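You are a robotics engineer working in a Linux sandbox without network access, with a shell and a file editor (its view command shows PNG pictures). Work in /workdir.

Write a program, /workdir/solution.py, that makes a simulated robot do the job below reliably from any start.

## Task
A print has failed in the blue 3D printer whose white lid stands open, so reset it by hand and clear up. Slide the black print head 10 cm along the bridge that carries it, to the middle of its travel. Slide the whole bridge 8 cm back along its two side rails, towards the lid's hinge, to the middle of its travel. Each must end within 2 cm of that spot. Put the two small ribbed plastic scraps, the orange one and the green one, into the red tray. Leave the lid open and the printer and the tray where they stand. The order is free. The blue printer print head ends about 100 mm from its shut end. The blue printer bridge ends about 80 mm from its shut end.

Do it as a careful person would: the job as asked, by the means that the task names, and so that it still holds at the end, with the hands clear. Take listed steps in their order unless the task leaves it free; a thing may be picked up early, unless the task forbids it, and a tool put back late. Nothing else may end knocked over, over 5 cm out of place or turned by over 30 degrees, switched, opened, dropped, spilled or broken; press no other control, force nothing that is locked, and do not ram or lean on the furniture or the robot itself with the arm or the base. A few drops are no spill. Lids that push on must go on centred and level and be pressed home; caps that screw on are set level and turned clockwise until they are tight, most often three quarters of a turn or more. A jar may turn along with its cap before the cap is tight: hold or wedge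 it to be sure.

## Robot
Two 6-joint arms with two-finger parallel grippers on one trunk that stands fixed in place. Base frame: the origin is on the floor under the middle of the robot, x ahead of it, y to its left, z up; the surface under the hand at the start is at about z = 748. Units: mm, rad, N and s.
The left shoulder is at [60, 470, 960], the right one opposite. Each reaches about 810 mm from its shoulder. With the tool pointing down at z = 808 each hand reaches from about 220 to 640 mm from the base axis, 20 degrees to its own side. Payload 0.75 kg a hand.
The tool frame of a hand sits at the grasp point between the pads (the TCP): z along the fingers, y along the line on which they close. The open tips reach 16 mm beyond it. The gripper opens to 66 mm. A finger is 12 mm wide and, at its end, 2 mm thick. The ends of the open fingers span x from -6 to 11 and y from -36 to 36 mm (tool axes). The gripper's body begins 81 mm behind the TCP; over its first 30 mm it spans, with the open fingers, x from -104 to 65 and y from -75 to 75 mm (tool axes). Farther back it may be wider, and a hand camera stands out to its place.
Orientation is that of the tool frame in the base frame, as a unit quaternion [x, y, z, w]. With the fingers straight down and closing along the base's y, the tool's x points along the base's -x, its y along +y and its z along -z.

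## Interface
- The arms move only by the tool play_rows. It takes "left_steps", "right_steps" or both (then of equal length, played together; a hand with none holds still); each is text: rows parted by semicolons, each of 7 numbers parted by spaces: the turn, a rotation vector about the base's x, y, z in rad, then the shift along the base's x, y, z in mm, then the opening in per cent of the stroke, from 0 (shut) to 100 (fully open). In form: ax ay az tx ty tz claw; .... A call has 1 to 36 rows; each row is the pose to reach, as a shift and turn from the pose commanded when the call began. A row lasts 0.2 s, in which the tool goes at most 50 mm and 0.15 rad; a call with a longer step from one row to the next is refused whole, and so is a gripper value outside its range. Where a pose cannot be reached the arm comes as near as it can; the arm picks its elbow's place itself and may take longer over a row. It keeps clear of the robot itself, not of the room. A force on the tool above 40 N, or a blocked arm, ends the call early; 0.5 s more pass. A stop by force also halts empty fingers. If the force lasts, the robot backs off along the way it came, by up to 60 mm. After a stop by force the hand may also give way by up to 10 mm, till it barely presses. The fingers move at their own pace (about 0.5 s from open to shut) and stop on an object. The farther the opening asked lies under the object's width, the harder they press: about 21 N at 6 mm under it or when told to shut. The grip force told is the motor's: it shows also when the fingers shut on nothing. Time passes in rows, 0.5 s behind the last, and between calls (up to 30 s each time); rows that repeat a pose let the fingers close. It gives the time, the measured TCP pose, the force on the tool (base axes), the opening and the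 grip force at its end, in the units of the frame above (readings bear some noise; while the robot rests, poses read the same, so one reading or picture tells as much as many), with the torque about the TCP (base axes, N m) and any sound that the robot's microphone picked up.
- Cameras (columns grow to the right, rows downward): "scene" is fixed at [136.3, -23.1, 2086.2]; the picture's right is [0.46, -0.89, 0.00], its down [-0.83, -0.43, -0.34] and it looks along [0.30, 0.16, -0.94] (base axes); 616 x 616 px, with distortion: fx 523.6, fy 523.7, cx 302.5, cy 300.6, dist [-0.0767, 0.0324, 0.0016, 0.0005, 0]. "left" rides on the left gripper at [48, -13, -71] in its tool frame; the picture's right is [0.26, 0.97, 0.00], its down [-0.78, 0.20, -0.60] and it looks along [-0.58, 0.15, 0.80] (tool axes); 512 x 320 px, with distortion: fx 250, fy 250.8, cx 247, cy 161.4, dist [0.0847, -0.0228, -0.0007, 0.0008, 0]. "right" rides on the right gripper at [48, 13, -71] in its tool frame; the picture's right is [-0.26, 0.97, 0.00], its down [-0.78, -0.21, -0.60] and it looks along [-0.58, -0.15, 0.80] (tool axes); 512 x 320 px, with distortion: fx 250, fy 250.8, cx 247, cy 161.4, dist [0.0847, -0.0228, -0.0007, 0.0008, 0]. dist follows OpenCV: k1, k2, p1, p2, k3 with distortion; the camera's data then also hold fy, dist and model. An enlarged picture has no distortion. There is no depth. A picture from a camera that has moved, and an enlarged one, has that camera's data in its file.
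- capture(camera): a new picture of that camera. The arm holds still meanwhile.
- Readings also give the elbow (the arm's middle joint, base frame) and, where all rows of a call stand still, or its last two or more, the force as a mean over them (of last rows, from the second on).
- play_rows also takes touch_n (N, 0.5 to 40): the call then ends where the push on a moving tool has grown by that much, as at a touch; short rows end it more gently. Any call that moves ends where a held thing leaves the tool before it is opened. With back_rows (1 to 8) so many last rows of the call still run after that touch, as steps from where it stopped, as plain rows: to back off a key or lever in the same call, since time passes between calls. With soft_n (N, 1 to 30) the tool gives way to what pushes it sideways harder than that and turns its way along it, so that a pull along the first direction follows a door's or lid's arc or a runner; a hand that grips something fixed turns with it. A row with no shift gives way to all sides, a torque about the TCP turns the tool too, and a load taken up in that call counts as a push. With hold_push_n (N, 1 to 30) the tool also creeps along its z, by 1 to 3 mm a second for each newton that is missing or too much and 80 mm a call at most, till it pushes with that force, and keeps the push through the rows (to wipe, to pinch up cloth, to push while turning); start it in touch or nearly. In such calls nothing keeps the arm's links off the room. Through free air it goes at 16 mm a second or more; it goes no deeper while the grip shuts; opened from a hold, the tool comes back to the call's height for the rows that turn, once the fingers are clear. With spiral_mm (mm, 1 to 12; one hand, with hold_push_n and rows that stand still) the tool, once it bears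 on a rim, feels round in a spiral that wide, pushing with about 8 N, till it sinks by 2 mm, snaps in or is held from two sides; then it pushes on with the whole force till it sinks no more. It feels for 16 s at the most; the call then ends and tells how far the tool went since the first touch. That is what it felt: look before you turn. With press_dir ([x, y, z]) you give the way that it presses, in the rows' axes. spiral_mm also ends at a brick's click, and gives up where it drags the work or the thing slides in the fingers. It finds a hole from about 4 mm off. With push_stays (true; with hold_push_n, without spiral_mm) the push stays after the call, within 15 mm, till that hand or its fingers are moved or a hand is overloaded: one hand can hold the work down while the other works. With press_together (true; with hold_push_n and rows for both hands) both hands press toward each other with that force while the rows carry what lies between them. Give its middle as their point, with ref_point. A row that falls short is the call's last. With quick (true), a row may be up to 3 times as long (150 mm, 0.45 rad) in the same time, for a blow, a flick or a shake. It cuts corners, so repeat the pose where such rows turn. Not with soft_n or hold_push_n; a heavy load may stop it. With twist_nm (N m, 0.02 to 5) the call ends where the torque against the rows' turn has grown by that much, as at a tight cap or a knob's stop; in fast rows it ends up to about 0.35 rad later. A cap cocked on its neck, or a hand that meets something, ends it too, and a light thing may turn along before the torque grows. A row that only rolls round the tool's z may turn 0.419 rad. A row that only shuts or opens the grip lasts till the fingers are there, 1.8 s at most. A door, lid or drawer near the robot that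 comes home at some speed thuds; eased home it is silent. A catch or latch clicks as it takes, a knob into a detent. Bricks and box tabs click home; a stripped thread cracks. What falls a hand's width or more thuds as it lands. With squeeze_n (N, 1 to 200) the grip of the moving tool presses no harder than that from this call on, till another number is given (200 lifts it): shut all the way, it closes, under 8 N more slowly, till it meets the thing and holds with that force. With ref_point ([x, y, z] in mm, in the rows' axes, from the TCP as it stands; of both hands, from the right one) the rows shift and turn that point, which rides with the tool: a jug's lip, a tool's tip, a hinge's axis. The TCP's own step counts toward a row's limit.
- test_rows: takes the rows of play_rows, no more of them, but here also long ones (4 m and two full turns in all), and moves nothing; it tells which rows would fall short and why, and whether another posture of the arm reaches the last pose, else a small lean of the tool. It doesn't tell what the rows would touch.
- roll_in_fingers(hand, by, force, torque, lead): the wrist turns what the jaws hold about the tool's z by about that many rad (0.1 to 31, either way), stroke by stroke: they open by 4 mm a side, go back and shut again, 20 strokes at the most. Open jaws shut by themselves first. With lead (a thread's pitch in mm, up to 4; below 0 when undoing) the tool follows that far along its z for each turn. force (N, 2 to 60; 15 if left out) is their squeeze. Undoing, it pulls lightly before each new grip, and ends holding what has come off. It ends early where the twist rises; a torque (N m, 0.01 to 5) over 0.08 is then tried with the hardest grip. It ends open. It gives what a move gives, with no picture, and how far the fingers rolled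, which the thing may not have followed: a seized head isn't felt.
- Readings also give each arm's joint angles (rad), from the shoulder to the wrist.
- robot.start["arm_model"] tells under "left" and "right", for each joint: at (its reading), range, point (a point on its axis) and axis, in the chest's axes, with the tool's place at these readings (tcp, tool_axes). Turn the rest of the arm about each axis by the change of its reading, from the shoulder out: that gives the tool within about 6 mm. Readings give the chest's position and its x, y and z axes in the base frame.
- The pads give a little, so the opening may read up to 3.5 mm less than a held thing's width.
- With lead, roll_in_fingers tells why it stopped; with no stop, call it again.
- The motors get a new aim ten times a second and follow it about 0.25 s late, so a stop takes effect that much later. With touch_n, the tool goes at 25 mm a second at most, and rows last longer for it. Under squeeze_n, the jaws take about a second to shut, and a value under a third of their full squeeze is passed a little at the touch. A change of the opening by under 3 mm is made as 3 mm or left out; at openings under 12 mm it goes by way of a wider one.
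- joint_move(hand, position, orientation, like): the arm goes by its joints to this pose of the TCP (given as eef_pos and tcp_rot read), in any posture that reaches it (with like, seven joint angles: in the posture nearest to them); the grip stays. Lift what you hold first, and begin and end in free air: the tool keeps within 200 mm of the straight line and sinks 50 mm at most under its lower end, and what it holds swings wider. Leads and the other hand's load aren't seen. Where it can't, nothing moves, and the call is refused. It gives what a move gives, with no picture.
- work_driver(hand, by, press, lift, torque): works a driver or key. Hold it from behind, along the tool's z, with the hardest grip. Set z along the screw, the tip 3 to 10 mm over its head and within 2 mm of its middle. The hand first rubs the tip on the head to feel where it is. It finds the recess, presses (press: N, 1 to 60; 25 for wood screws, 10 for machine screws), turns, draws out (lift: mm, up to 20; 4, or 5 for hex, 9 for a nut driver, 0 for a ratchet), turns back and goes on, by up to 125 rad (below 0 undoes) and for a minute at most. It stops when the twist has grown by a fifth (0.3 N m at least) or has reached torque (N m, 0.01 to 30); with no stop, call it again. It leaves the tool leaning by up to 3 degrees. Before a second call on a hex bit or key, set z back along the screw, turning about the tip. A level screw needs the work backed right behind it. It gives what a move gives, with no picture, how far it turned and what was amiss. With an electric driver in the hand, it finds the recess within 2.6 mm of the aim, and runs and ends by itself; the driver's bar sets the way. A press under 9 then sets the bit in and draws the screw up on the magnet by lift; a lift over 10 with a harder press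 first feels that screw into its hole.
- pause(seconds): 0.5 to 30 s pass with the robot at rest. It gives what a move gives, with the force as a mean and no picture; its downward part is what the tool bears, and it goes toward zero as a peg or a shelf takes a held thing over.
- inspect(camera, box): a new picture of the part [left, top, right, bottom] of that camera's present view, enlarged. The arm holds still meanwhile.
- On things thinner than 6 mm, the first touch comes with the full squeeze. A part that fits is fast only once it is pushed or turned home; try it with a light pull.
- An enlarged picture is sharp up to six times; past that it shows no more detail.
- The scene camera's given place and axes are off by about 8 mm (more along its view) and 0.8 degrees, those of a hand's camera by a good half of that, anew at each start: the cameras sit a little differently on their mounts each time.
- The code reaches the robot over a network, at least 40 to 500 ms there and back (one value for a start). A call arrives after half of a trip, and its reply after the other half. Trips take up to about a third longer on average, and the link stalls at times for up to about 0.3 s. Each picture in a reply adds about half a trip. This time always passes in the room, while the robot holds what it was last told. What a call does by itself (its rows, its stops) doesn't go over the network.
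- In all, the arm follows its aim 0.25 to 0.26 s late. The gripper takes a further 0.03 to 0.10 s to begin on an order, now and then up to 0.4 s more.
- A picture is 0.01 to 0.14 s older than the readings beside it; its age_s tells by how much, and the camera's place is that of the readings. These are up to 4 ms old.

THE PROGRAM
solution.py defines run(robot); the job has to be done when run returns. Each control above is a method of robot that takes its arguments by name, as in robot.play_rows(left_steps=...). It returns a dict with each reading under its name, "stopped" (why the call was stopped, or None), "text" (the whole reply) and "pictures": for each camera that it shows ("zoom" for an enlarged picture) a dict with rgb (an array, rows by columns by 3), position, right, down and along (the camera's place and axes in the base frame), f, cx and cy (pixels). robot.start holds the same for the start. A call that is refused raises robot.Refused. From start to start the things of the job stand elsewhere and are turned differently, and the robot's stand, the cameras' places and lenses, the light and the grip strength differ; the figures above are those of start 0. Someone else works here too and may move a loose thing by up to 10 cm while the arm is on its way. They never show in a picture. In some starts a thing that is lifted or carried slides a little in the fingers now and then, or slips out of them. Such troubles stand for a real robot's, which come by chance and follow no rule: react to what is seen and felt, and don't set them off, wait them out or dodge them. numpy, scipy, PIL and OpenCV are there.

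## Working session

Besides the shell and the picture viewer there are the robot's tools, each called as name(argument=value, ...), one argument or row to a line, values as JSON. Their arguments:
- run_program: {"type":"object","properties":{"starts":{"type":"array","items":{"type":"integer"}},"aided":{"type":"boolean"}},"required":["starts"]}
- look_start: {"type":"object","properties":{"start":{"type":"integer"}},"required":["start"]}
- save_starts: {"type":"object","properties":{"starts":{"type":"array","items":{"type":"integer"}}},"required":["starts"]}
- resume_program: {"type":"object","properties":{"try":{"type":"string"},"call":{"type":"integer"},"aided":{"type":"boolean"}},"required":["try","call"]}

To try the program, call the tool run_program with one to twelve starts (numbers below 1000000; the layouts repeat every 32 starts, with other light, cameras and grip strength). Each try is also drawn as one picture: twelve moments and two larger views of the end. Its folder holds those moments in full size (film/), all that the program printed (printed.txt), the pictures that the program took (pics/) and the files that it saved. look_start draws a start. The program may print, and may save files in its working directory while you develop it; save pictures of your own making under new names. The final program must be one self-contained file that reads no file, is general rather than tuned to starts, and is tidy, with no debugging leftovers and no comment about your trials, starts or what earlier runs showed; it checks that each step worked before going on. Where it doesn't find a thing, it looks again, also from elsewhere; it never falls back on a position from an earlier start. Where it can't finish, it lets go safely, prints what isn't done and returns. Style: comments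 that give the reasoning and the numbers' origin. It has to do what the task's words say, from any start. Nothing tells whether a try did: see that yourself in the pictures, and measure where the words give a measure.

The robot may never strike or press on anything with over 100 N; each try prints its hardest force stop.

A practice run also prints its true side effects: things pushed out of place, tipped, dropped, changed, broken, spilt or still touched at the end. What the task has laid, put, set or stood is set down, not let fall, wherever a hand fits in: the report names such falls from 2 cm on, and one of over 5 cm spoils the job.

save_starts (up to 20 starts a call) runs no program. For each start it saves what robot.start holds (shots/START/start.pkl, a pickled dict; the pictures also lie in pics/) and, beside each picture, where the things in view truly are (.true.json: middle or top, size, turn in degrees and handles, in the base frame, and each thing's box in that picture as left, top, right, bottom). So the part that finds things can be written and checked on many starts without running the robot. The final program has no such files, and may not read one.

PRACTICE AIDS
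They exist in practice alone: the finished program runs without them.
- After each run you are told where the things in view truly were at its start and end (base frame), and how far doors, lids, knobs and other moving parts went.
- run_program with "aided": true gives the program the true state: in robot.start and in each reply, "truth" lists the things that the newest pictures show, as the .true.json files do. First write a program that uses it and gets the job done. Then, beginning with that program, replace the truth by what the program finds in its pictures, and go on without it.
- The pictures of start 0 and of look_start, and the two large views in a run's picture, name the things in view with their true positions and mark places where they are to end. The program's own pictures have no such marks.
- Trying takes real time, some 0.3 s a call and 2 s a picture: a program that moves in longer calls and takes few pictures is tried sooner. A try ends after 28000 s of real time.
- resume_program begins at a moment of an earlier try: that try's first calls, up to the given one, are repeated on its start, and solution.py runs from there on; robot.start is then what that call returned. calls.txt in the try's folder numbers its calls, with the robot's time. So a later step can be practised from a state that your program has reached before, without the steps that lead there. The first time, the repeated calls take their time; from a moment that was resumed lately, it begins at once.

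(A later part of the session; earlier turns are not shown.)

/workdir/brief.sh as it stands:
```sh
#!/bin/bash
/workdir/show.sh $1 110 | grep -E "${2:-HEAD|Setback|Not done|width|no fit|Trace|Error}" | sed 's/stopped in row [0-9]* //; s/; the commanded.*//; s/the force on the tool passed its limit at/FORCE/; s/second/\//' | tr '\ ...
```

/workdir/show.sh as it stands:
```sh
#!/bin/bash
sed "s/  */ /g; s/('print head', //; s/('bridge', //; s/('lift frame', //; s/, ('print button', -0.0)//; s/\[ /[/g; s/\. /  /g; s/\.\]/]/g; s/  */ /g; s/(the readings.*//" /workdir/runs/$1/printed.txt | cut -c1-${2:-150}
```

run_program(
  starts=[31,226,227,233,236,237,238,240,241,242,243,244],
  aided=true,
)

```text
start 31: the program ran to its end; ended at 166 s after 105 calls; force stops 0; side effects: support scrap was let fall 3 cm into its place; support scrap was let fall 3 cm into its place; picture: runs/016_start31/film.png
truly, at the start (base frame, mm): blue printer print head middle [673.0, 580.0, 1074.0], slid to 0.0 (shut 0.0, open 200.0); blue printer bridge middle [545.0, 564.0, 1080.0], slid to 160.0 (shut 0.0, open 165.0); support scrap middle [377.0, 198.0, 756.0], turned 33.0 degrees; reject tray middle [649.0, 103.0, 768.0], turned 148.0 degrees; support scrap middle [486.0, 48.0, 756.0], turned -106.0 degrees; blue printer power switch middle [398.0, 628.0, 856.0], turned to -12.0 degrees (shut -12.0, open 12.0); blue printer door middle [515.0, 637.0, 983.0], turned to 0.0 degrees (shut 0.0, open 110.0)
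truly, at the end (base frame, mm): blue printer print head middle [586.0, 492.0, 1073.0], slid to 94.4 (shut 0.0, open 200.0); blue printer bridge middle [552.0, 485.0, 1079.0], slid to 80.2 (shut 0.0, open 165.0); support scrap middle [634.0, 81.0, 764.0], turned 114.0 degrees; reject tray middle [649.0, 103.0, 768.0], turned 148.0 degrees; support scrap middle [602.0, 89.0, 760.0], turned -86.0 degrees; filament spool middle [389.0, 463.0, 894.0], turned -85.0 degrees
truly, parts that move: blue printer print head slides from 0 (shut) to 200 (open) mm: 0 at the start, 0 to 94.4 on the way, 94.4 at the end; blue printer bridge slides from 0 (shut) to 165 (open) mm: 160 at the start, 69.5 to 160 on the way, 80.2 at the end; blue printer power switch turns from -12 (shut) to 12 (open) degrees: -12 at the start, -12 to -12 on the way, -12 at the end; blue printer door turns from 0 (shut) to 110 (open) degrees: 0 at the start, 0 to 0 on the way, 0 at the end; blue printer lid turns from 0 (shut) to 100 (open) degrees: 100 at the start, 100 to 100 on the way, 100 at the end; blue printer lift frame slides from 0 (shut) to 144 (open) mm: 0.4 at the start, 0.4 to 1.5 on the way, 1.5 at the end

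start 226: the program ran to its end; ended at 163 s after 118 calls; force stops 0; side effects: none; picture: runs/016_start226/film.png
truly, at the start (base frame, mm): blue printer print head middle [659.0, 306.0, 1081.0], slid to 0.0 (shut 0.0, open 200.0); blue printer bridge middle [530.0, 298.0, 1086.0], slid to 160.0 (shut 0.0, open 165.0); support scrap middle [407.0, -299.0, 763.0], turned -63.0 degrees; reject tray middle [644.0, -193.0, 775.0], turned 135.0 degrees; support scrap middle [465.0, -330.0, 763.0], turned -119.0 degrees; blue printer door middle [505.0, 373.0, 990.0], turned to 0.0 degrees (shut 0.0, open 110.0); blue printer power switch middle [387.0, 371.0, 863.0], turned to -12.0 degrees (shut -12.0, open 12.0); blue printer stop button middle [448.0, 370.0, 865.0], slid to -0.0 (shut 0.0, open 3.0); blue printer print button middle [490.0, 371.0, 865.0], slid to -0.0 (shut 0.0, open 3.0); filament spool middle [368.0, 207.0, 901.0], turned -89.0 degrees; blue printer level button middle [532.0, 372.0, 865.0], slid to -0.0 (shut 0.0, open 3.0); blue printer load button middle [574.0, 373.0, 865.0], slid to -0.0 (shut 0.0, open 3.0); blue printer lift frame middle [572.0, 145.0, 1084.0], slid to 0.4 (shut 0.0, open 144.0); build plate middle [571.0, 228.0, 905.0], turned -179.0 degrees
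truly, at the end (base frame, mm): blue printer print head middle [562.0, 224.0, 1080.0], slid to 99.3 (shut 0.0, open 200.0); blue printer bridge middle [532.0, 219.0, 1086.0], slid to 80.9 (shut 0.0, open 165.0); support scrap middle [611.0, -173.0, 767.0], turned -50.0 degrees; reject tray middle [645.0, -192.0, 775.0], turned 135.0 degrees; support scrap middle [657.0, -206.0, 767.0], turned -139.0 degrees; filament spool middle [368.0, 207.0, 901.0], turned -89.0 degrees; blue printer door middle [505.0, 373.0, 990.0], turned to 0.0 degrees (shut 0.0, open 110.0)
truly, parts that move: blue printer print head slides from 0 (shut) to 200 (open) mm: 0 at the start, 0 to 101.5 on the way, 99.3 at the end; blue printer bridge slides from 0 (shut) to 165 (open) mm: 160 at the start, 80.9 to 160 on the way, 80.9 at the end; blue printer door turns from 0 (shut) to 110 (open) degrees: 0 at the start, 0 to 0 on the way, 0 at the end; blue printer power switch turns from -12 (shut) to 12 (open) degrees: -12 at the start, -12 to -12 on the way, -12 at the end; blue printer stop button slides from 0 (shut) to 3 (open) mm: -0 at the start, -0 to -0 on the way, -0 at the end; blue printer print button slides from 0 (shut) to 3 (open) mm: -0 at the start, -0 to -0 on the way, -0 at the end; blue printer level button slides from 0 (shut) to 3 (open) mm: -0 at the start, -0 to -0 on the way, -0 at the end; blue printer load button slides from 0 (shut) to 3 (open) mm: -0 at the start, -0 to -0 on the way, -0 at the end

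start 227: the program ran to its end; ended at 162 s after 115 calls; force stops 0; side effects: none; picture: runs/016_start227/film.png
truly, at the start (base frame, mm): blue printer print head middle [658.0, 269.0, 1082.0], slid to 0.0 (shut 0.0, open 200.0); blue printer bridge middle [529.0, 271.0, 1088.0], slid to 160.0 (shut 0.0, open 165.0); support scrap middle [289.0, -296.0, 764.0], turned 93.0 degrees; reject tray middle [612.0, -168.0, 777.0], turned 95.0 degrees; support scrap middle [494.0, -258.0, 764.0], turned -96.0 degrees; blue printer door middle [509.0, 347.0, 992.0], turned to 0.0 degrees (shut 0.0, open 110.0); blue printer power switch middle [392.0, 353.0, 864.0], turned to -12.0 degrees (shut -12.0, open 12.0); blue printer lift frame middle [561.0, 115.0, 1085.0], slid to 0.4 (shut 0.0, open 144.0)
truly, at the end (base frame, mm): blue printer print head middle [559.0, 196.0, 1081.0], slid to 95.9 (shut 0.0, open 200.0); blue printer bridge middle [526.0, 193.0, 1087.0], slid to 82.4 (shut 0.0, open 165.0); support scrap middle [607.0, -190.0, 768.0], turned 110.0 degrees; reject tray middle [614.0, -167.0, 777.0], turned 95.0 degrees; support scrap middle [633.0, -143.0, 768.0], turned -33.0 degrees; blue printer door middle [509.0, 347.0, 992.0], turned to 0.0 degrees (shut 0.0, open 110.0)
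truly, parts that move: blue printer print head slides from 0 (shut) to 200 (open) mm: 0 at the start, 0 to 97.9 on the way, 95.9 at the end; blue printer bridge slides from 0 (shut) to 165 (open) mm: 160 at the start, 82.4 to 160 on the way, 82.4 at the end; blue printer door turns from 0 (shut) to 110 (open) degrees: 0 at the start, 0 to 0 on the way, 0 at the end; blue printer power switch turns from -12 (shut) to 12 (open) degrees: -12 at the start, -12 to -12 on the way, -12 at the end; blue printer lift frame slides from 0 (shut) to 144 (open) mm: 0.4 at the start, 0.4 to 1.6 on the way, 1.6 at the end; blue printer lid turns from 0 (shut) to 100 (open) degrees: 100 at the start, 100 to 100 on the way, 100 at the end

start 233: the program ran to its end; ended at 194 s after 123 calls; force stops 0; side effects: none; picture: runs/016_start233/film.png
truly, at the start (base frame, mm): blue printer print head middle [664.0, 328.0, 1075.0], slid to 0.0 (shut 0.0, open 200.0); blue printer bridge middle [536.0, 316.0, 1081.0], slid to 160.0 (shut 0.0, open 165.0); support scrap middle [426.0, -156.0, 757.0], turned -101.0 degrees; reject tray middle [628.0, -152.0, 770.0], turned -179.0 degrees; support scrap middle [362.0, -241.0, 757.0], turned 132.0 degrees
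truly, at the end (base frame, mm): blue printer print head middle [580.0, 245.0, 1074.0], slid to 88.4 (shut 0.0, open 200.0); blue printer bridge middle [540.0, 238.0, 1080.0], slid to 82.7 (shut 0.0, open 165.0); support scrap middle [589.0, -163.0, 761.0], turned -86.0 degrees; reject tray middle [627.0, -154.0, 770.0], turned -179.0 degrees; support scrap middle [622.0, -134.0, 761.0], turned 124.0 degrees; filament spool middle [377.0, 219.0, 896.0], turned -87.0 degrees; blue printer door middle [508.0, 389.0, 985.0], turned to 0.0 degrees (shut 0.0, open 110.0)
truly, parts that move: blue printer print head slides from 0 (shut) to 200 (open) mm: 0 at the start, 0 to 89.1 on the way, 88.4 at the end; blue printer bridge slides from 0 (shut) to 165 (open) mm: 160 at the start, 82.7 to 160.6 on the way, 82.7 at the end; blue printer lift frame slides from 0 (shut) to 144 (open) mm: 0.4 at the start, 0.4 to 1.7 on the way, 1.7 at the end; blue printer door turns from 0 (shut) to 110 (open) degrees: 0 at the start, 0 to 0 on the way, 0 at the end; blue printer lid turns from 0 (shut) to 100 (open) degrees: 100 at the start, 100 to 100 on the way, 100 at the end; blue printer power switch turns from -12 (shut) to 12 (open) degrees: -12 at the start, -12 to -12 on the way, -12 at the end

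start 236: the program ran to its end; ended at 174 s after 114 calls; force stops 0; side effects: none; picture: runs/016_start236/film.png
truly, at the start (base frame, mm): blue printer print head middle [687.0, 555.0, 1080.0], slid to 0.0 (shut 0.0, open 200.0); blue printer bridge middle [558.0, 542.0, 1085.0], slid to 160.0 (shut 0.0, open 165.0); support scrap middle [383.0, 48.0, 761.0], turned 105.0 degrees; reject tray middle [618.0, 104.0, 774.0], turned 98.0 degrees; support scrap middle [452.0, 6.0, 761.0], turned 14.0 degrees; blue printer lid middle [571.0, 246.0, 1272.0], turned to 100.0 degrees (shut 0.0, open 100.0); filament spool middle [400.0, 444.0, 900.0], turned -86.0 degrees; blue printer lift frame middle [606.0, 391.0, 1083.0], slid to 0.4 (shut 0.0, open 144.0); blue printer door middle [530.0, 615.0, 989.0], turned to 0.0 degrees (shut 0.0, open 110.0)
truly, at the end (base frame, mm): blue printer print head middle [592.0, 471.0, 1078.0], slid to 99.6 (shut 0.0, open 200.0); blue printer bridge middle [563.0, 464.0, 1084.0], slid to 82.4 (shut 0.0, open 165.0); support scrap middle [635.0, 111.0, 765.0], turned 108.0 degrees; reject tray middle [618.0, 104.0, 774.0], turned 98.0 degrees; support scrap middle [594.0, 95.0, 765.0], turned -2.0 degrees; filament spool middle [400.0, 444.0, 900.0], turned -86.0 degrees
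truly, parts that move: blue printer print head slides from 0 (shut) to 200 (open) mm: 0 at the start, 0 to 99.6 on the way, 99.6 at the end; blue printer bridge slides from 0 (shut) to 165 (open) mm: 160 at the start, 81.8 to 160 on the way, 82.4 at the end; blue printer lid turns from 0 (shut) to 100 (open) degrees: 100 at the start, 100 to 100 on the way, 100 at the end; blue printer lift frame slides from 0 (shut) to 144 (open) mm: 0.4 at the start, 0.4 to 1.6 on the way, 1.6 at the end; blue printer door turns from 0 (shut) to 110 (open) degrees: 0 at the start, 0 to 0 on the way, 0 at the end

start 237: the program ran to its end; ended at 176 s after 109 calls; force stops 0; side effects: none; picture: runs/016_start237/film.png
truly, at the start (base frame, mm): blue printer print head middle [732.0, 526.0, 1081.0], slid to 0.0 (shut 0.0, open 200.0); blue printer bridge middle [603.0, 525.0, 1087.0], slid to 160.0 (shut 0.0, open 165.0); support scrap middle [430.0, 69.0, 763.0], turned 85.0 degrees; reject tray middle [628.0, 52.0, 776.0], turned 177.0 degrees; support scrap middle [541.0, -89.0, 763.0], turned 27.0 degrees
truly, at the end (base frame, mm): blue printer print head middle [636.0, 453.0, 1080.0], slid to 93.9 (shut 0.0, open 200.0); blue printer bridge middle [600.0, 450.0, 1086.0], slid to 84.1 (shut 0.0, open 165.0); support scrap middle [600.0, 35.0, 767.0], turned 102.0 degrees; reject tray middle [628.0, 52.0, 776.0], turned 177.0 degrees; support scrap middle [572.0, 30.0, 775.0], turned 48.0 degrees; filament spool middle [436.0, 443.0, 902.0], turned -92.0 degrees
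truly, parts that move: blue printer print head slides from 0 (shut) to 200 (open) mm: 0 at the start, 0 to 100.3 on the way, 93.9 at the end; blue printer bridge slides from 0 (shut) to 165 (open) mm: 160 at the start, 73.1 to 160 on the way, 84.1 at the end; blue printer door turns from 0 (shut) to 110 (open) degrees: 0 at the start, 0 to 0 on the way, 0 at the end; blue printer lift frame slides from 0 (shut) to 144 (open) mm: 0.4 at the start, 0.4 to 1.4 on the way, 1.4 at the end; blue printer lid turns from 0 (shut) to 100 (open) degrees: 100 at the start, 100 to 100 on the way, 100 at the end; blue printer power switch turns from -12 (shut) to 12 (open) degrees: -12 at the start, -12 to -12 on the way, -12 at the end

start 238: the program ran to its end; ended at 160 s after 106 calls; force stops 0; side effects: none; picture: runs/016_start238/film.png
truly, at the start (base frame, mm): blue printer print head middle [653.0, 534.0, 1067.0], slid to 0.0 (shut 0.0, open 200.0); blue printer bridge middle [524.0, 522.0, 1073.0], slid to 160.0 (shut 0.0, open 165.0); support scrap middle [413.0, -62.0, 748.0], turned -87.0 degrees; reject tray middle [530.0, 115.0, 761.0], turned 86.0 degrees; support scrap middle [524.0, -45.0, 748.0], turned 68.0 degrees; blue printer door middle [496.0, 595.0, 976.0], turned to 0.0 degrees (shut 0.0, open 110.0)
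truly, at the end (base frame, mm): blue printer print head middle [561.0, 457.0, 1066.0], slid to 96.6 (shut 0.0, open 200.0); blue printer bridge middle [529.0, 450.0, 1072.0], slid to 87.8 (shut 0.0, open 165.0); support scrap middle [525.0, 118.0, 752.0], turned -100.0 degrees; reject tray middle [530.0, 115.0, 761.0], turned 86.0 degrees; support scrap middle [505.0, 72.0, 752.0], turned 64.0 degrees; filament spool middle [366.0, 425.0, 887.0], turned -87.0 degrees
truly, parts that move: blue printer print head slides from 0 (shut) to 200 (open) mm: 0 at the start, 0 to 96.6 on the way, 96.6 at the end; blue printer bridge slides from 0 (shut) to 165 (open) mm: 160 at the start, 81.4 to 160 on the way, 87.8 at the end; blue printer door turns from 0 (shut) to 110 (open) degrees: 0 at the start, 0 to 0 on the way, 0 at the end; blue printer lid turns from 0 (shut) to 100 (open) degrees: 100 at the start, 100 to 100 on the way, 100 at the end; blue printer lift frame slides from 0 (shut) to 144 (open) mm: 0.4 at the start, 0.4 to 1.5 on the way, 1.5 at the end

start 240: the program ran to its end; ended at 186 s after 126 calls; force stops 0; side effects: none; picture: runs/016_start240/film.png
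truly, at the start (base frame, mm): blue printer print head middle [683.0, 326.0, 1070.0], slid to 0.0 (shut 0.0, open 200.0); blue printer bridge middle [554.0, 328.0, 1075.0], slid to 160.0 (shut 0.0, open 165.0); support scrap middle [450.0, -180.0, 752.0], turned -12.0 degrees; reject tray middle [661.0, -141.0, 764.0], turned -73.0 degrees; support scrap middle [513.0, -216.0, 752.0], turned -151.0 degrees
truly, at the end (base frame, mm): blue printer print head middle [578.0, 255.0, 1068.0], slid to 101.2 (shut 0.0, open 200.0); blue printer bridge middle [550.0, 252.0, 1074.0], slid to 83.4 (shut 0.0, open 165.0); support scrap middle [666.0, -159.0, 756.0], turned 21.0 degrees; reject tray middle [653.0, -146.0, 764.0], turned -74.0 degrees; support scrap middle [636.0, -181.0, 763.0], turned -157.0 degrees; filament spool middle [385.0, 250.0, 890.0], turned -93.0 degrees
truly, parts that move: blue printer print head slides from 0 (shut) to 200 (open) mm: 0 at the start, 0 to 101.2 on the way, 101.2 at the end; blue printer bridge slides from 0 (shut) to 165 (open) mm: 160 at the start, 78.9 to 160 on the way, 83.4 at the end; blue printer lid turns from 0 (shut) to 100 (open) degrees: 100 at the start, 100 to 100 on the way, 100 at the end; blue printer door turns from 0 (shut) to 110 (open) degrees: 0 at the start, 0 to 0 on the way, 0 at the end; blue printer lift frame slides from 0 (shut) to 144 (open) mm: 0.4 at the start, 0.4 to 1.9 on the way, 1.9 at the end

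start 241: the program ran to its end; ended at 194 s after 124 calls; force stops 0; side effects: none; picture: runs/016_start241/film.png
truly, at the start (base frame, mm): blue printer print head middle [671.0, 499.0, 1069.0], slid to 0.0 (shut 0.0, open 200.0); blue printer bridge middle [542.0, 492.0, 1075.0], slid to 160.0 (shut 0.0, open 165.0); support scrap middle [304.0, 69.0, 751.0], turned 21.0 degrees; reject tray middle [550.0, 62.0, 763.0], turned -179.0 degrees; support scrap middle [444.0, -178.0, 751.0], turned 9.0 degrees; blue printer lid middle [541.0, 196.0, 1261.0], turned to 100.0 degrees (shut 0.0, open 100.0); blue printer lift frame middle [583.0, 339.0, 1072.0], slid to 0.4 (shut 0.0, open 144.0); filament spool middle [380.0, 402.0, 889.0], turned -89.0 degrees; blue printer door middle [517.0, 566.0, 978.0], turned to 0.0 degrees (shut 0.0, open 110.0); build plate middle [583.0, 421.0, 893.0], turned -179.0 degrees; blue printer middle [538.0, 404.0, 923.0], turned -179.0 degrees
truly, at the end (base frame, mm): blue printer print head middle [574.0, 412.0, 1068.0], slid to 98.2 (shut 0.0, open 200.0); blue printer bridge middle [544.0, 407.0, 1073.0], slid to 74.9 (shut 0.0, open 165.0); support scrap middle [543.0, 71.0, 755.0], turned 9.0 degrees; reject tray middle [544.0, 56.0, 763.0], turned -178.0 degrees; support scrap middle [513.0, 44.0, 755.0], turned 46.0 degrees
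truly, parts that move: blue printer print head slides from 0 (shut) to 200 (open) mm: 0 at the start, 0 to 98.3 on the way, 98.2 at the end; blue printer bridge slides from 0 (shut) to 165 (open) mm: 160 at the start, 74.9 to 160.4 on the way, 74.9 at the end; blue printer lid turns from 0 (shut) to 100 (open) degrees: 100 at the start, 100 to 100 on the way, 100 at the end; blue printer lift frame slides from 0 (shut) to 144 (open) mm: 0.4 at the start, 0.4 to 1.5 on the way, 1.5 at the end; blue printer door turns from 0 (shut) to 110 (open) degrees: 0 at the start, 0 to 0 on the way, 0 at the end

start 242: the program ran to its end; ended at 156 s after 104 calls; force stops 0; side effects: none; picture: runs/016_start242/film.png
truly, at the start (base frame, mm): blue printer print head middle [647.0, 530.0, 1084.0], slid to 0.0 (shut 0.0, open 200.0); blue printer bridge middle [519.0, 514.0, 1090.0], slid to 160.0 (shut 0.0, open 165.0); support scrap middle [357.0, 183.0, 766.0], turned -109.0 degrees; reject tray middle [564.0, 19.0, 778.0], turned -14.0 degrees; support scrap middle [456.0, -150.0, 766.0], turned 177.0 degrees; blue printer lid middle [539.0, 219.0, 1276.0], turned to 100.0 degrees (shut 0.0, open 100.0); filament spool middle [363.0, 413.0, 904.0], turned -85.0 degrees; blue printer lift frame middle [571.0, 365.0, 1087.0], slid to 0.4 (shut 0.0, open 144.0); blue printer door middle [489.0, 587.0, 993.0], turned to 0.0 degrees (shut 0.0, open 110.0)
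truly, at the end (base frame, mm): blue printer print head middle [554.0, 440.0, 1083.0], slid to 100.6 (shut 0.0, open 200.0); blue printer bridge middle [526.0, 433.0, 1089.0], slid to 78.5 (shut 0.0, open 165.0); support scrap middle [544.0, -8.0, 770.0], turned -124.0 degrees; reject tray middle [564.0, 18.0, 778.0], turned -14.0 degrees; support scrap middle [556.0, 25.0, 770.0], turned 174.0 degrees; filament spool middle [363.0, 413.0, 904.0], turned -85.0 degrees
truly, parts that move: blue printer print head slides from 0 (shut) to 200 (open) mm: 0 at the start, 0 to 100.6 on the way, 100.6 at the end; blue printer bridge slides from 0 (shut) to 165 (open) mm: 160 at the start, 78.5 to 160 on the way, 78.5 at the end; blue printer lid turns from 0 (shut) to 100 (open) degrees: 100 at the start, 100 to 100 on the way, 100 at the end; blue printer lift frame slides from 0 (shut) to 144 (open) mm: 0.4 at the start, 0.4 to 1.4 on the way, 1.4 at the end; blue printer door turns from 0 (shut) to 110 (open) degrees: 0 at the start, 0 to 0 on the way, 0 at the end; blue printer power switch turns from -12 (shut) to 12 (open) degrees: -12 at the start, -12 to -12 on the way, -12 at the end

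start 243: the program ran to its end; ended at 175 s after 108 calls; force stops 0; side effects: none; picture: runs/016_start243/film.png
truly, at the start (base frame, mm): blue printer print head middle [680.0, 476.0, 1069.0], slid to 0.0 (shut 0.0, open 200.0); blue printer bridge middle [551.0, 479.0, 1075.0], slid to 160.0 (shut 0.0, open 165.0); support scrap middle [408.0, -5.0, 752.0], turned 122.0 degrees; reject tray middle [558.0, -69.0, 764.0], turned -97.0 degrees; support scrap middle [376.0, -68.0, 752.0], turned -170.0 degrees; blue printer lid middle [526.0, 185.0, 1262.0], turned to 100.0 degrees (shut 0.0, open 100.0); blue printer lift frame middle [580.0, 324.0, 1072.0], slid to 0.4 (shut 0.0, open 144.0); filament spool middle [382.0, 403.0, 890.0], turned -94.0 degrees; blue printer door middle [533.0, 556.0, 979.0], turned to 0.0 degrees (shut 0.0, open 110.0); blue printer middle [540.0, 393.0, 924.0], turned 176.0 degrees; build plate middle [586.0, 406.0, 894.0], turned 176.0 degrees
truly, at the end (base frame, mm): blue printer print head middle [581.0, 401.0, 1068.0], slid to 94.1 (shut 0.0, open 200.0); blue printer bridge middle [546.0, 398.0, 1074.0], slid to 78.7 (shut 0.0, open 165.0); support scrap middle [554.0, -94.0, 756.0], turned 126.0 degrees; reject tray middle [554.0, -71.0, 764.0], turned -97.0 degrees; support scrap middle [571.0, -56.0, 756.0], turned -119.0 degrees; filament spool middle [382.0, 403.0, 890.0], turned -94.0 degrees
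truly, parts that move: blue printer print head slides from 0 (shut) to 200 (open) mm: 0 at the start, 0 to 94.1 on the way, 94.1 at the end; blue printer bridge slides from 0 (shut) to 165 (open) mm: 160 at the start, 71.5 to 160 on the way, 78.7 at the end; blue printer lid turns from 0 (shut) to 100 (open) degrees: 100 at the start, 100 to 100 on the way, 100 at the end; blue printer lift frame slides from 0 (shut) to 144 (open) mm: 0.4 at the start, 0.4 to 1.7 on the way, 1.7 at the end; blue printer door turns from 0 (shut) to 110 (open) degrees: 0 at the start, 0 to 0 on the way, 0 at the end

start 244: the program ran to its end; ended at 49 s after 33 calls; force stops 3, the hardest at 48 N; side effects: none; picture: runs/016_start244/film.png
truly, at the start (base frame, mm): blue printer print head middle [668.0, 468.0, 1082.0], slid to 0.0 (shut 0.0, open 200.0); blue printer bridge middle [539.0, 471.0, 1087.0], slid to 160.0 (shut 0.0, open 165.0); support scrap middle [450.0, 130.0, 764.0], turned 7.0 degrees; reject tray middle [568.0, -15.0, 776.0], turned -6.0 degrees; support scrap middle [348.0, -13.0, 764.0], turned 165.0 degrees
truly, at the end (base frame, mm): blue printer print head middle [668.0, 468.0, 1081.0], slid to 0.0 (shut 0.0, open 200.0); blue printer bridge middle [539.0, 471.0, 1087.0], slid to 160.0 (shut 0.0, open 165.0); support scrap middle [450.0, 130.0, 764.0], turned 7.0 degrees; reject tray middle [568.0, -15.0, 776.0], turned -6.0 degrees; support scrap middle [348.0, -13.0, 764.0], turned 165.0 degrees; blue printer door middle [519.0, 547.0, 991.0], turned to 0.0 degrees (shut 0.0, open 110.0); filament spool middle [370.0, 393.0, 902.0], turned -93.0 degrees; blue printer lift frame middle [568.0, 316.0, 1084.0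], slid to 1.0 (shut 0.0, open 144.0); build plate middle [574.0, 398.0, 906.0], turned 177.0 degrees; blue printer middle [528.0, 384.0, 936.0], turned 177.0 degrees; blue printer lid middle [516.0, 176.0, 1274.0], turned to 100.0 degrees (shut 0.0, open 100.0)
truly, parts that move: blue printer print head slides from 0 (shut) to 200 (open) mm: 0 at the start, 0 to 0 on the way, 0 at the end; blue printer bridge slides from 0 (shut) to 165 (open) mm: 160 at the start, 160 to 160 on the way, 160 at the end; blue printer door turns from 0 (shut) to 110 (open) degrees: 0 at the start, 0 to 0 on the way, 0 at the end; blue printer lift frame slides from 0 (shut) to 144 (open) mm: 0.4 at the start, 0.4 to 1 on the way, 1 at the end; blue printer lid turns from 0 (shut) to 100 (open) degrees: 100 at the start, 100 to 100 on the way, 100 at the end
```

```bash
cd /workdir && ./show.sh 016_start244 200; for s in 31 226 227 233 236 237 238 240 241 242 243; do echo -n "$s: "; ./brief.sh 016_start$s "Setback|Not done|no fit|Trace|Error"; done
```

```text
printer [520.7 393.7 736.6 -3.3]
 #1 l go_over_p to [255 469 1257] err [0.3 -1.2 -0.1] way -+-+-- lead [26 6 0 -22 -11 17] F [-5 0 -11] w 66.1 bend 1.19
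 #2 pic0 left [0.0), 160.0), 0.4)]
printer [528.7 394.3 737.5 -3.3] cam [-1.1 -0.1 -0.8 0.4 0.1 0.2] mount [0.9 1.6 2.8]
HEAD [-3.4 155.7] fit 0.99 second 0.77
 #3 l go_over_p to [372 453 1237] err [4 2.3 -6.2] way -+--+- lead [11 7 -11 -17 2 5] F [-11 2 -16] w 66.1 bend 0.96
 #4 pic1 left [0.0), 160.0), 0.4)]
printer [528.9 394.8 738.1 -3.3] cam [-0.2 -0.6 -0.8 0.5 0.5 0.6] mount [1.1 1.8 2.9]
HEAD [-6.7 154.4] fit 1.01 second 0.77
 #6 l locate_pr to [340 544 1150] err [0.2 -0.5 5 ] way +-+--+ lead [18 -20 11 -18 -5 19] F [12 3 10] w 0.0 bend 1.37
 #7 l settle to [340 544 1141] err [-0.7 0.7 -0.8] way +-+--+ lead [12 -17 6 -14 -4 11] F [12 5 10] w 0.0 bend 1.42
 #8 l settle to [340 544 1127] err [-0.2 -0.2 5.4] way --++-- lead [5 -8 13 -7 -3 3] F [10 5 15] w 0.0 bend 1.47
 #9 l settle to [340 544 1127] err [-0.1 0 5.5] way -++++- lead [6 34 20 -10 5 2] F [1 1 23] w 0.0 bend 1.47
 #10 l settle to [340 544 1127] err [-0.1 0.1 5.5] way +++-+- lead [11 43 27 -15 8 3] F [3 1 30] w 0.0 bend 1.47
 #11 l lower to [340 544 1124] err [0.1 1.9 8 ] way +++--+ lead [9 26 21 -13 4 6] F [3 2 21] w 1.7 bend 1.47
Setback: stopped in row 3 (left hand): the force on the tool passed its limit at 48 N 
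 #13 l settle to [340 545 1183] err [3.3 0.2 -3.4] way -+--+- lead [11 29 18 -14 8 3] F [-11 -2 -13] w 65.8 bend 1.25
printer [522.2 394.5 729.8 -3.2]
 #14 l go_over_p to [256 469 1250] err [1.1 -0.1 5.5] way ---++- lead [34 -18 47 -38 -6 9] F [1 0 -8] w 65.8 bend 1.20
 #15 pic2 left [0.0), 160.0), 0.7)]
printer [529.6 396 731.9 -3.3] cam [-1.1 -0.2 -1.7 0.4 0.6 0.4] mount [0.9 1.6 2.8]
HEAD [-3.2 155.1] fit 0.99 second 0.76
 #16 l go_over_p to [373 455 1232] err [0.7 1.4 -4.2] way -+--+- lead [28 12 36 -40 -5 4] F [-11 2 -14] w 65.8 bend 0.99
 #17 pic3 left [0.0), 160.0), 0.7)]
printer [530 397.2 733 -3.3] cam [-0.4 -1.2 -1.5 0.6 1 0.9] mount [0.8 1.6 3.3]
HEAD [-5.3 152.6] fit 1.00 second 0.76
 #19 l locate_pr to [341 546 1145] err [-3.4 -2.4 3.7] way +-+--+ lead [21 5 33 -18 0 16] F [13 3 10] w 0.0 bend 1.41
 #20 l settle to [339 545 1136] err [-1.1 0.7 -2.9] way -+++-+ lead [12 37 27 -10 -1 16] F [0 1 7] w 0.0 bend 1.45
 #21 l settle to [341 546 1122] err [-3.2 -0.2 10.2] way --++-+ lead [9 45 37 -8 -6 15] F [3 2 26] w 0.0 bend 1.48
 #22 l settle to [341 546 1122] err [-3.1 -0.1 10.1] way -+++-- lead [8 69 47 -10 -8 10] F [-2 2 34] w 0.0 bend 1.48
 #23 l settle to [341 546 1122] err [-2.5 1.2 10.7] way -++--- lead [10 52 41 -12 -4 12] F [1 1 1] w 0.0 bend 1.48
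Setback: stopped in row 1 (left hand): the force on the tool passed its limit at 44 N 
printer [524.6 395 725.6 -3.2]
 #25 l go_over_p to [258 470 1246] err [11.3 -3.1 4.2] way ---++- lead [71 -10 84 -59 -11 47] F [1 1 -9] w 65.8 bend 1.21
 #26 pic4 left [0.0), 160.0), 0.9)]
printer [528.8 398.4 728.5 -3.2] cam [-0.6 -0.4 -2.3 0.4 1 0.8] mount [0.9 1.6 2.8]
HEAD [-3.1 154.7] fit 0.96 second 0.84
 #27 l go_over_p to [372 457 1229] err [0.5 6.6 -4.1] way -+--+- lead [39 20 75 -45 -14 25] F [-11 0 -16] w 65.8 bend 1.01
 #28 pic5 left [0.0), 160.0), 0.9)]
printer [529.2 399.2 729.6 -3.3] cam [-0.4 -0.9 -1.4 0.7 1.6 1.2] mount [0.8 1.6 2.8]
HEAD [-5.6 152.1] fit 0.96 second 0.77
 #30 l locate_pr to [340 548 1142] err [-9.1 -2.4 3.5] way +-+--+ lead [15 28 57 -8 -12 25] F [12 3 9] w 0.0 bend 1.44
 #31 l settle to [335 547 1132] err [-1.6 0.1 0.6] way -+++-- lead [5 68 54 0 -16 10] F [0 2 16] w 0.0 bend 1.47
 #32 l settle to [340 548 1119] err [-6.9 0.5 13.9] way -+++-- lead [7 51 48 -1 -12 13] F [-5 0 -5] w 0.0 bend 1.49
Setback: stopped in row 2 (left hand): the force on the tool passed its limit at 41 N 
Nothing is done: the printer was not found.
calls 33 pics 6 t 49.1 cpu 4
 
31: Setback: the tray is no longer there;
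226: 
227: Setback: (left hand): the held thing left the tool;
233: Setback: the scrap is not in the fingers;
236: 
237: 
238: 
240: 
241: Setback: the scrap is not in the fingers;
242: 
243: 
```

```bash
cd /workdir && ./show.sh 016_start240 170 | awk '/scene/{f=1} f' | head -120
```

```text
 #68 pic11 scene 
 #69 pic12 scene 
tray [666.5 -138.6 743.3 107.3]
orange [455.1 -178.2 745 164 ] [32 22 15] scale 0.98 misfit 0.016
green [519.1 -213.2 745 28 ] [32 22 15] scale 0.94 misfit 0.031
release right cost 1.04 [-22.3 -3.8 6.3 -7.7 41.6 -0.1] bend 0.80 [16 178 231 12 49 54 9 51]
grasp left cost inf [2.5 -7.9 -25.1 -16.6 4.4 63 ]
grasp right cost 0.18 [0.7 -0 6.3 -0.1 -0 66 ]
grasp right cost 0.42 [2.9 0 16.4 0.1 -0 66 ]
 #70 r pick to [423 -169 879] err [-2.7 -3.1 -8.6] way ++---+ lead [-1 4 -17 10 -2 -9] F [-6 -6 2] w 66.0 bend 1.45
 #71 pic13 right 
orange [458.2 -182.4 745 168 ] [32 22 15] scale 1.05 misfit 0.032 mount [2.8 8.2 -5.2]
grasp right cost 0.27 [2.5 0.1 15.4 -0 0.1 66 ]
 #72 r pick to [446 -180 812] err [-0.3 2 1 ] way -+-+-- lead [-9 4 -15 16 -5 -23] F [-8 -6 2] w 66.0 bend 1.46
 #73 pic14 right 
orange [455.2 -178.9 745 168 ] [32 22 15] scale 1.09 misfit 0.034 mount [2.8 8.2 -5.2]
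grasp right cost 0.21 [2.3 -0.2 15.5 -0.1 -0.1 65.9]
 #75 r settle to [451 -178 790] err [-0.3 -0.6 -0.8] way -+---+ lead [-9 6 -22 10 0 -10] F [-9 -7 4] w 66.0 bend 1.45
 #76 r settle to [456 -179 768] err [0.7 -0.3 0.2] way -+---+ lead [-6 5 -19 6 -2 -7] F [-10 -8 4] w 66.0 bend 1.43
 #77 r lower to [456 -179 765] err [1.5 0.1 0 ] way +++--+ lead [-1 5 -8 9 2 -10] F [3 1 5] w 66.0 bend 1.43
 #78 r lower to [456 -179 762] err [0.9 -0.6 0.8] way ++-+-+ lead [-1 7 -13 13 0 -8] F [-2 -3 5] w 66.0 bend 1.43
 #79 r lower to [456 -179 759] err [1.3 -0.6 3.8] way ++-+-+ lead [-3 13 -20 19 -6 -17] F [-9 -9 11] w 66.0 bend 1.43
 #80 r lower to [456 -179 756] err [1.8 -0.4 6.9] way -+-+-- lead [-7 20 -21 19 -10 -32] F [-13 -8 18] w 66.0 bend 1.43
 #83 r settle to [458 -179 804] err [0.1 -0.6 -2.2] way ---++- lead [-7 -33 -16 20 2 -20] F [1 2 -7] w 23.1 bend 1.41
release right cost 0.85 [-17.2 -2.2 0 -4.1 40.7 5 ] bend 0.80 [16 178 233 15 52 56 10 52]
 #84 r face_tray to [562 -195 820] err [3.1 -2.4 1.5] way -+-+-- lead [-1 1 -18 69 7 -73] F [-2 0 4] w 22.8 bend 1.50
 #85 pic15 right 
tray [657.4 -129.2 743.4 106.9] cam [1.6 -1.6 -0.1 2.4 0.9 -1.3] sd [5.3 5.4]
release right cost 0.80 [-19.1 -0.2 0.6 -2.1 38.9 7.3] bend 0.82 [16 174 230 11 59 57 10 50]
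 #86 r set_down to [660 -149 820] err [-7.8 4.4 -4.2] way -+-++- lead [-3 13 -52 7 36 -7] F [-19 -10 2] w 22.8 bend 0.86
 #87 r settle to [660 -149 820] err [0.3 0.5 -1.4] way -+--++ lead [-3 7 -44 -1 28 2] F [-21 -11 3] w 22.8 bend 0.81
 #88 r settle to [660 -149 797] err [1.6 -0.2 0.4] way +++--+ lead [-1 3 -22 0 14 0] F [0 0 5] w 22.8 bend 0.81
 #89 r settle to [660 -149 776] err [1.3 -0.3 0.1] way +++--+ lead [-1 0 -14 4 8 -5] F [0 0 4] w 22.8 bend 0.81
 #90 r lower to [660 -149 773] err [2.2 -0.1 2.2] way ++++-- lead [1 0 -7 13 8 -15] F [2 1 5] w 22.8 bend 0.81
 #91 r lower to [660 -149 770] err [2 0.4 5.2] way ++++-- lead [2 6 -9 6 5 -1] F [1 0 6] w 22.8 bend 0.81
 #94 r settle to [660 -149 820] err [-1 -1 -6] way +-++++ lead [-3 -39 -22 8 26 -3] F [20 10 -8] w 39.0 bend 0.83
 #95 r set_down to [632 -163 859] err [4.1 0.3 2.9] way +-+--+ lead [3 -47 2 0 2 0] F [19 10 -3] w 39.0 bend 1.01
 #97 r park to [192 -470 1137] err [-7.7 2.3 5.3] way ----+- lead [-10 -2 -10 -5 11 -9] F [1 2 -6] w 66.0 bend 1.71
 #98 pic16 scene 
tray [667 -138.4 743.4 107.5]
orange [675.8 -154.3 749 24 ] [32 22 15] scale 1.11 misfit 0.035
green [519.1 -213.1 745 28 ] [32 22 15] scale 0.94 misfit 0.031
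 #99 pic17 scene 
tray [667 -138.4 743.4 107.5]
orange [675.9 -154.2 749 24 ] [32 22 15] scale 1.11 misfit 0.033
green [519.1 -213.1 745 28 ] [32 22 15] scale 0.94 misfit 0.031
release right cost 1.38 [-21.4 32.8 10.6 -8 27.2 -0.4] bend 0.75 [20 183 227 21 61 91 7 15]
grasp left cost inf [2.5 -7.9 -25.1 -16.6 4.4 63 ]
grasp right cost 0.18 [0.4 0.1 6.4 -0 -0 66 ]
grasp right cost 0.27 [0 0 17.1 0.2 0 65.9]
 #100 r pick to [488 -230 878] err [-2.2 -7.1 -13 ] way ++-+-- lead [2 10 -17 1 -2 -3] F [-11 -6 2] w 66.0 bend 1.50
 #101 pic18 right 
green [510.7 -220.9 745 28 ] [32 22 15] scale 0.92 misfit 0.058 mount [3 8.1 -5 ]
grasp right cost 0.21 [0.3 0 17 -0 0 65.6]
 #102 r pick to [498 -228 811] err [0.1 0.3 -1.2] way ++---+ lead [2 6 -11 -3 -8 5] F [-10 -7 3] w 66.0 bend 1.49
 #103 pic19 right 
green [511.5 -215 745 24 ] [32 22 15] scale 0.99 misfit 0.078 mount [2.8 8.2 -5.2]
grasp right cost 0.27 [0 -0 16.5 -0 0.1 66 ]
 #104 r settle to [505 -221 789] err [-1.2 -0.6 -2.2] way ++---+ lead [2 7 -22 -4 4 0] F [-11 -7 4] w 66.0 bend 1.46
 #105 r settle to [512 -215 768] err [-0.7 -0.5 -1 ] way ++---+ lead [1 9 -32 0 18 -2] F [-11 -7 4] w 66.0 bend 1.42
 #106 r lower to [512 -215 765] err [0.2 0.3 -0.4] way -+-++- lead [-3 5 -24 7 15 -10] F [-13 -7 3] w 66.0 bend 1.40
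 #107 r lower to [512 -215 762] err [0.6 0.6 -0.1] way -+++-- lead [-3 7 -15 6 14 -9] F [3 2 4] w 66.0 bend 1.40
 #108 r lower to [512 -215 759] err [0.7 0.6 2.6] way -+++-- lead [-3 14 -15 6 9 -10] F [-3 0 10] w 66.0 bend 1.40
 #109 r lower to [512 -215 756] err [1 0.6 5.6] way -+++-- lead [-3 18 -15 5 4 -15] F [-5 -2 14] w 66.0 bend 1.40
 #112 r settle to [514 -214 804] err [0.7 0.8 -2.1] way ---++- lead [-3 -34 -19 4 12 -5] F [-2 0 -8] w 23.1 bend 1.37
release right cost 1.15 [40.4 23.2 9.5 7.1 35.4 6.4] bend 0.77 [24 150 191 57 12 76 9 20]
 #113 r face_tray to [554 -164 819] err [-1.2 -2.5 1.7] way -+-+-- lead [0 9 -28 -11 -2 21] F [-12 -6 4] w 23.1 bend 1.39
 #114 pic20 right 
tray [657.9 -131.5 743.3 107.3] cam [1.6 -1.2 1.2 2.6 -0.6 -1.2] sd [4.9 5.7]
release right cost 1.00 [-31.4 26.4 9.3 0.9 28 3.2] bend 0.79 [22 193 228 11 75 83 10 16]
 #115 r set_down to [641 -170 817] err [-0.1 0.5 -2.9] way -+--++ lead [-1 8 -39 -7 20 10] F [-20 -10 2] w 23.1 bend 0.79
 #116 r settle to [641 -170 796] err [1.7 0.6 1.1] way -+-+-- lead [0 8 -37 -3 19 3] F [-16 -7 4] w 23.1 bend 0.78
 #117 r settle to [641 -170 777] err [1.8 0.8 11 ] way ++++-- lead [3 27 -27 -3 15 2] F [-7 -5 11] w 22.8 bend 0.79
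 #118 r settle to [641 -170 777] err [4.2 2.2 9.3] way ++-+-- lead [2 38 -32 -3 23 0] F [-16 -9 14] w 22.8 bend 0.78
 #119 r settle to [641 -170 777] err [3.1 0.9 5.1] way -++++- lead [-2 44 -23 0 39 0] F [5 3 13] w 23.1 bend 0.78
 #121 r settle to [641 -170 817] err [-9.4 -4 -32.3] way ---+++ lead [-3 -40 -30 0 18 0] F [-1 0 -8] w 39.0 bend 0.77
 #122 r settle to [641 -170 817] err [0.7 -0.7 -0.8] way ------ lead [-3 -43 -15 2 7 -8] F [20 10 -5] w 39.0 bend 0.77
 #123 r set_down to [620 -181 862] err [3.1 0.5 4.9] way --+++- lead [-1 -42 0 3 9 -5] F [19 11 -3] w 39.0 bend 0.91
 #125 r park to [192 -470 1137] err [-6.3 0.7 8 ] way ----+- lead [1 -9 0 -5 0 4] F [1 1 -8] w 66.0 bend 1.69
 #126 pic21 scene 
tray [656.8 -144 743.7 106 ]
orange [670.4 -156.6 749 20 ] [32 22 15] scale 1.08 misfit 0.079
green [641.5 -179 749 24 ] [32 22 15] scale 0.92 misfit 0.047
calls 126 pics 22 t 185.7 cpu 16
 
```

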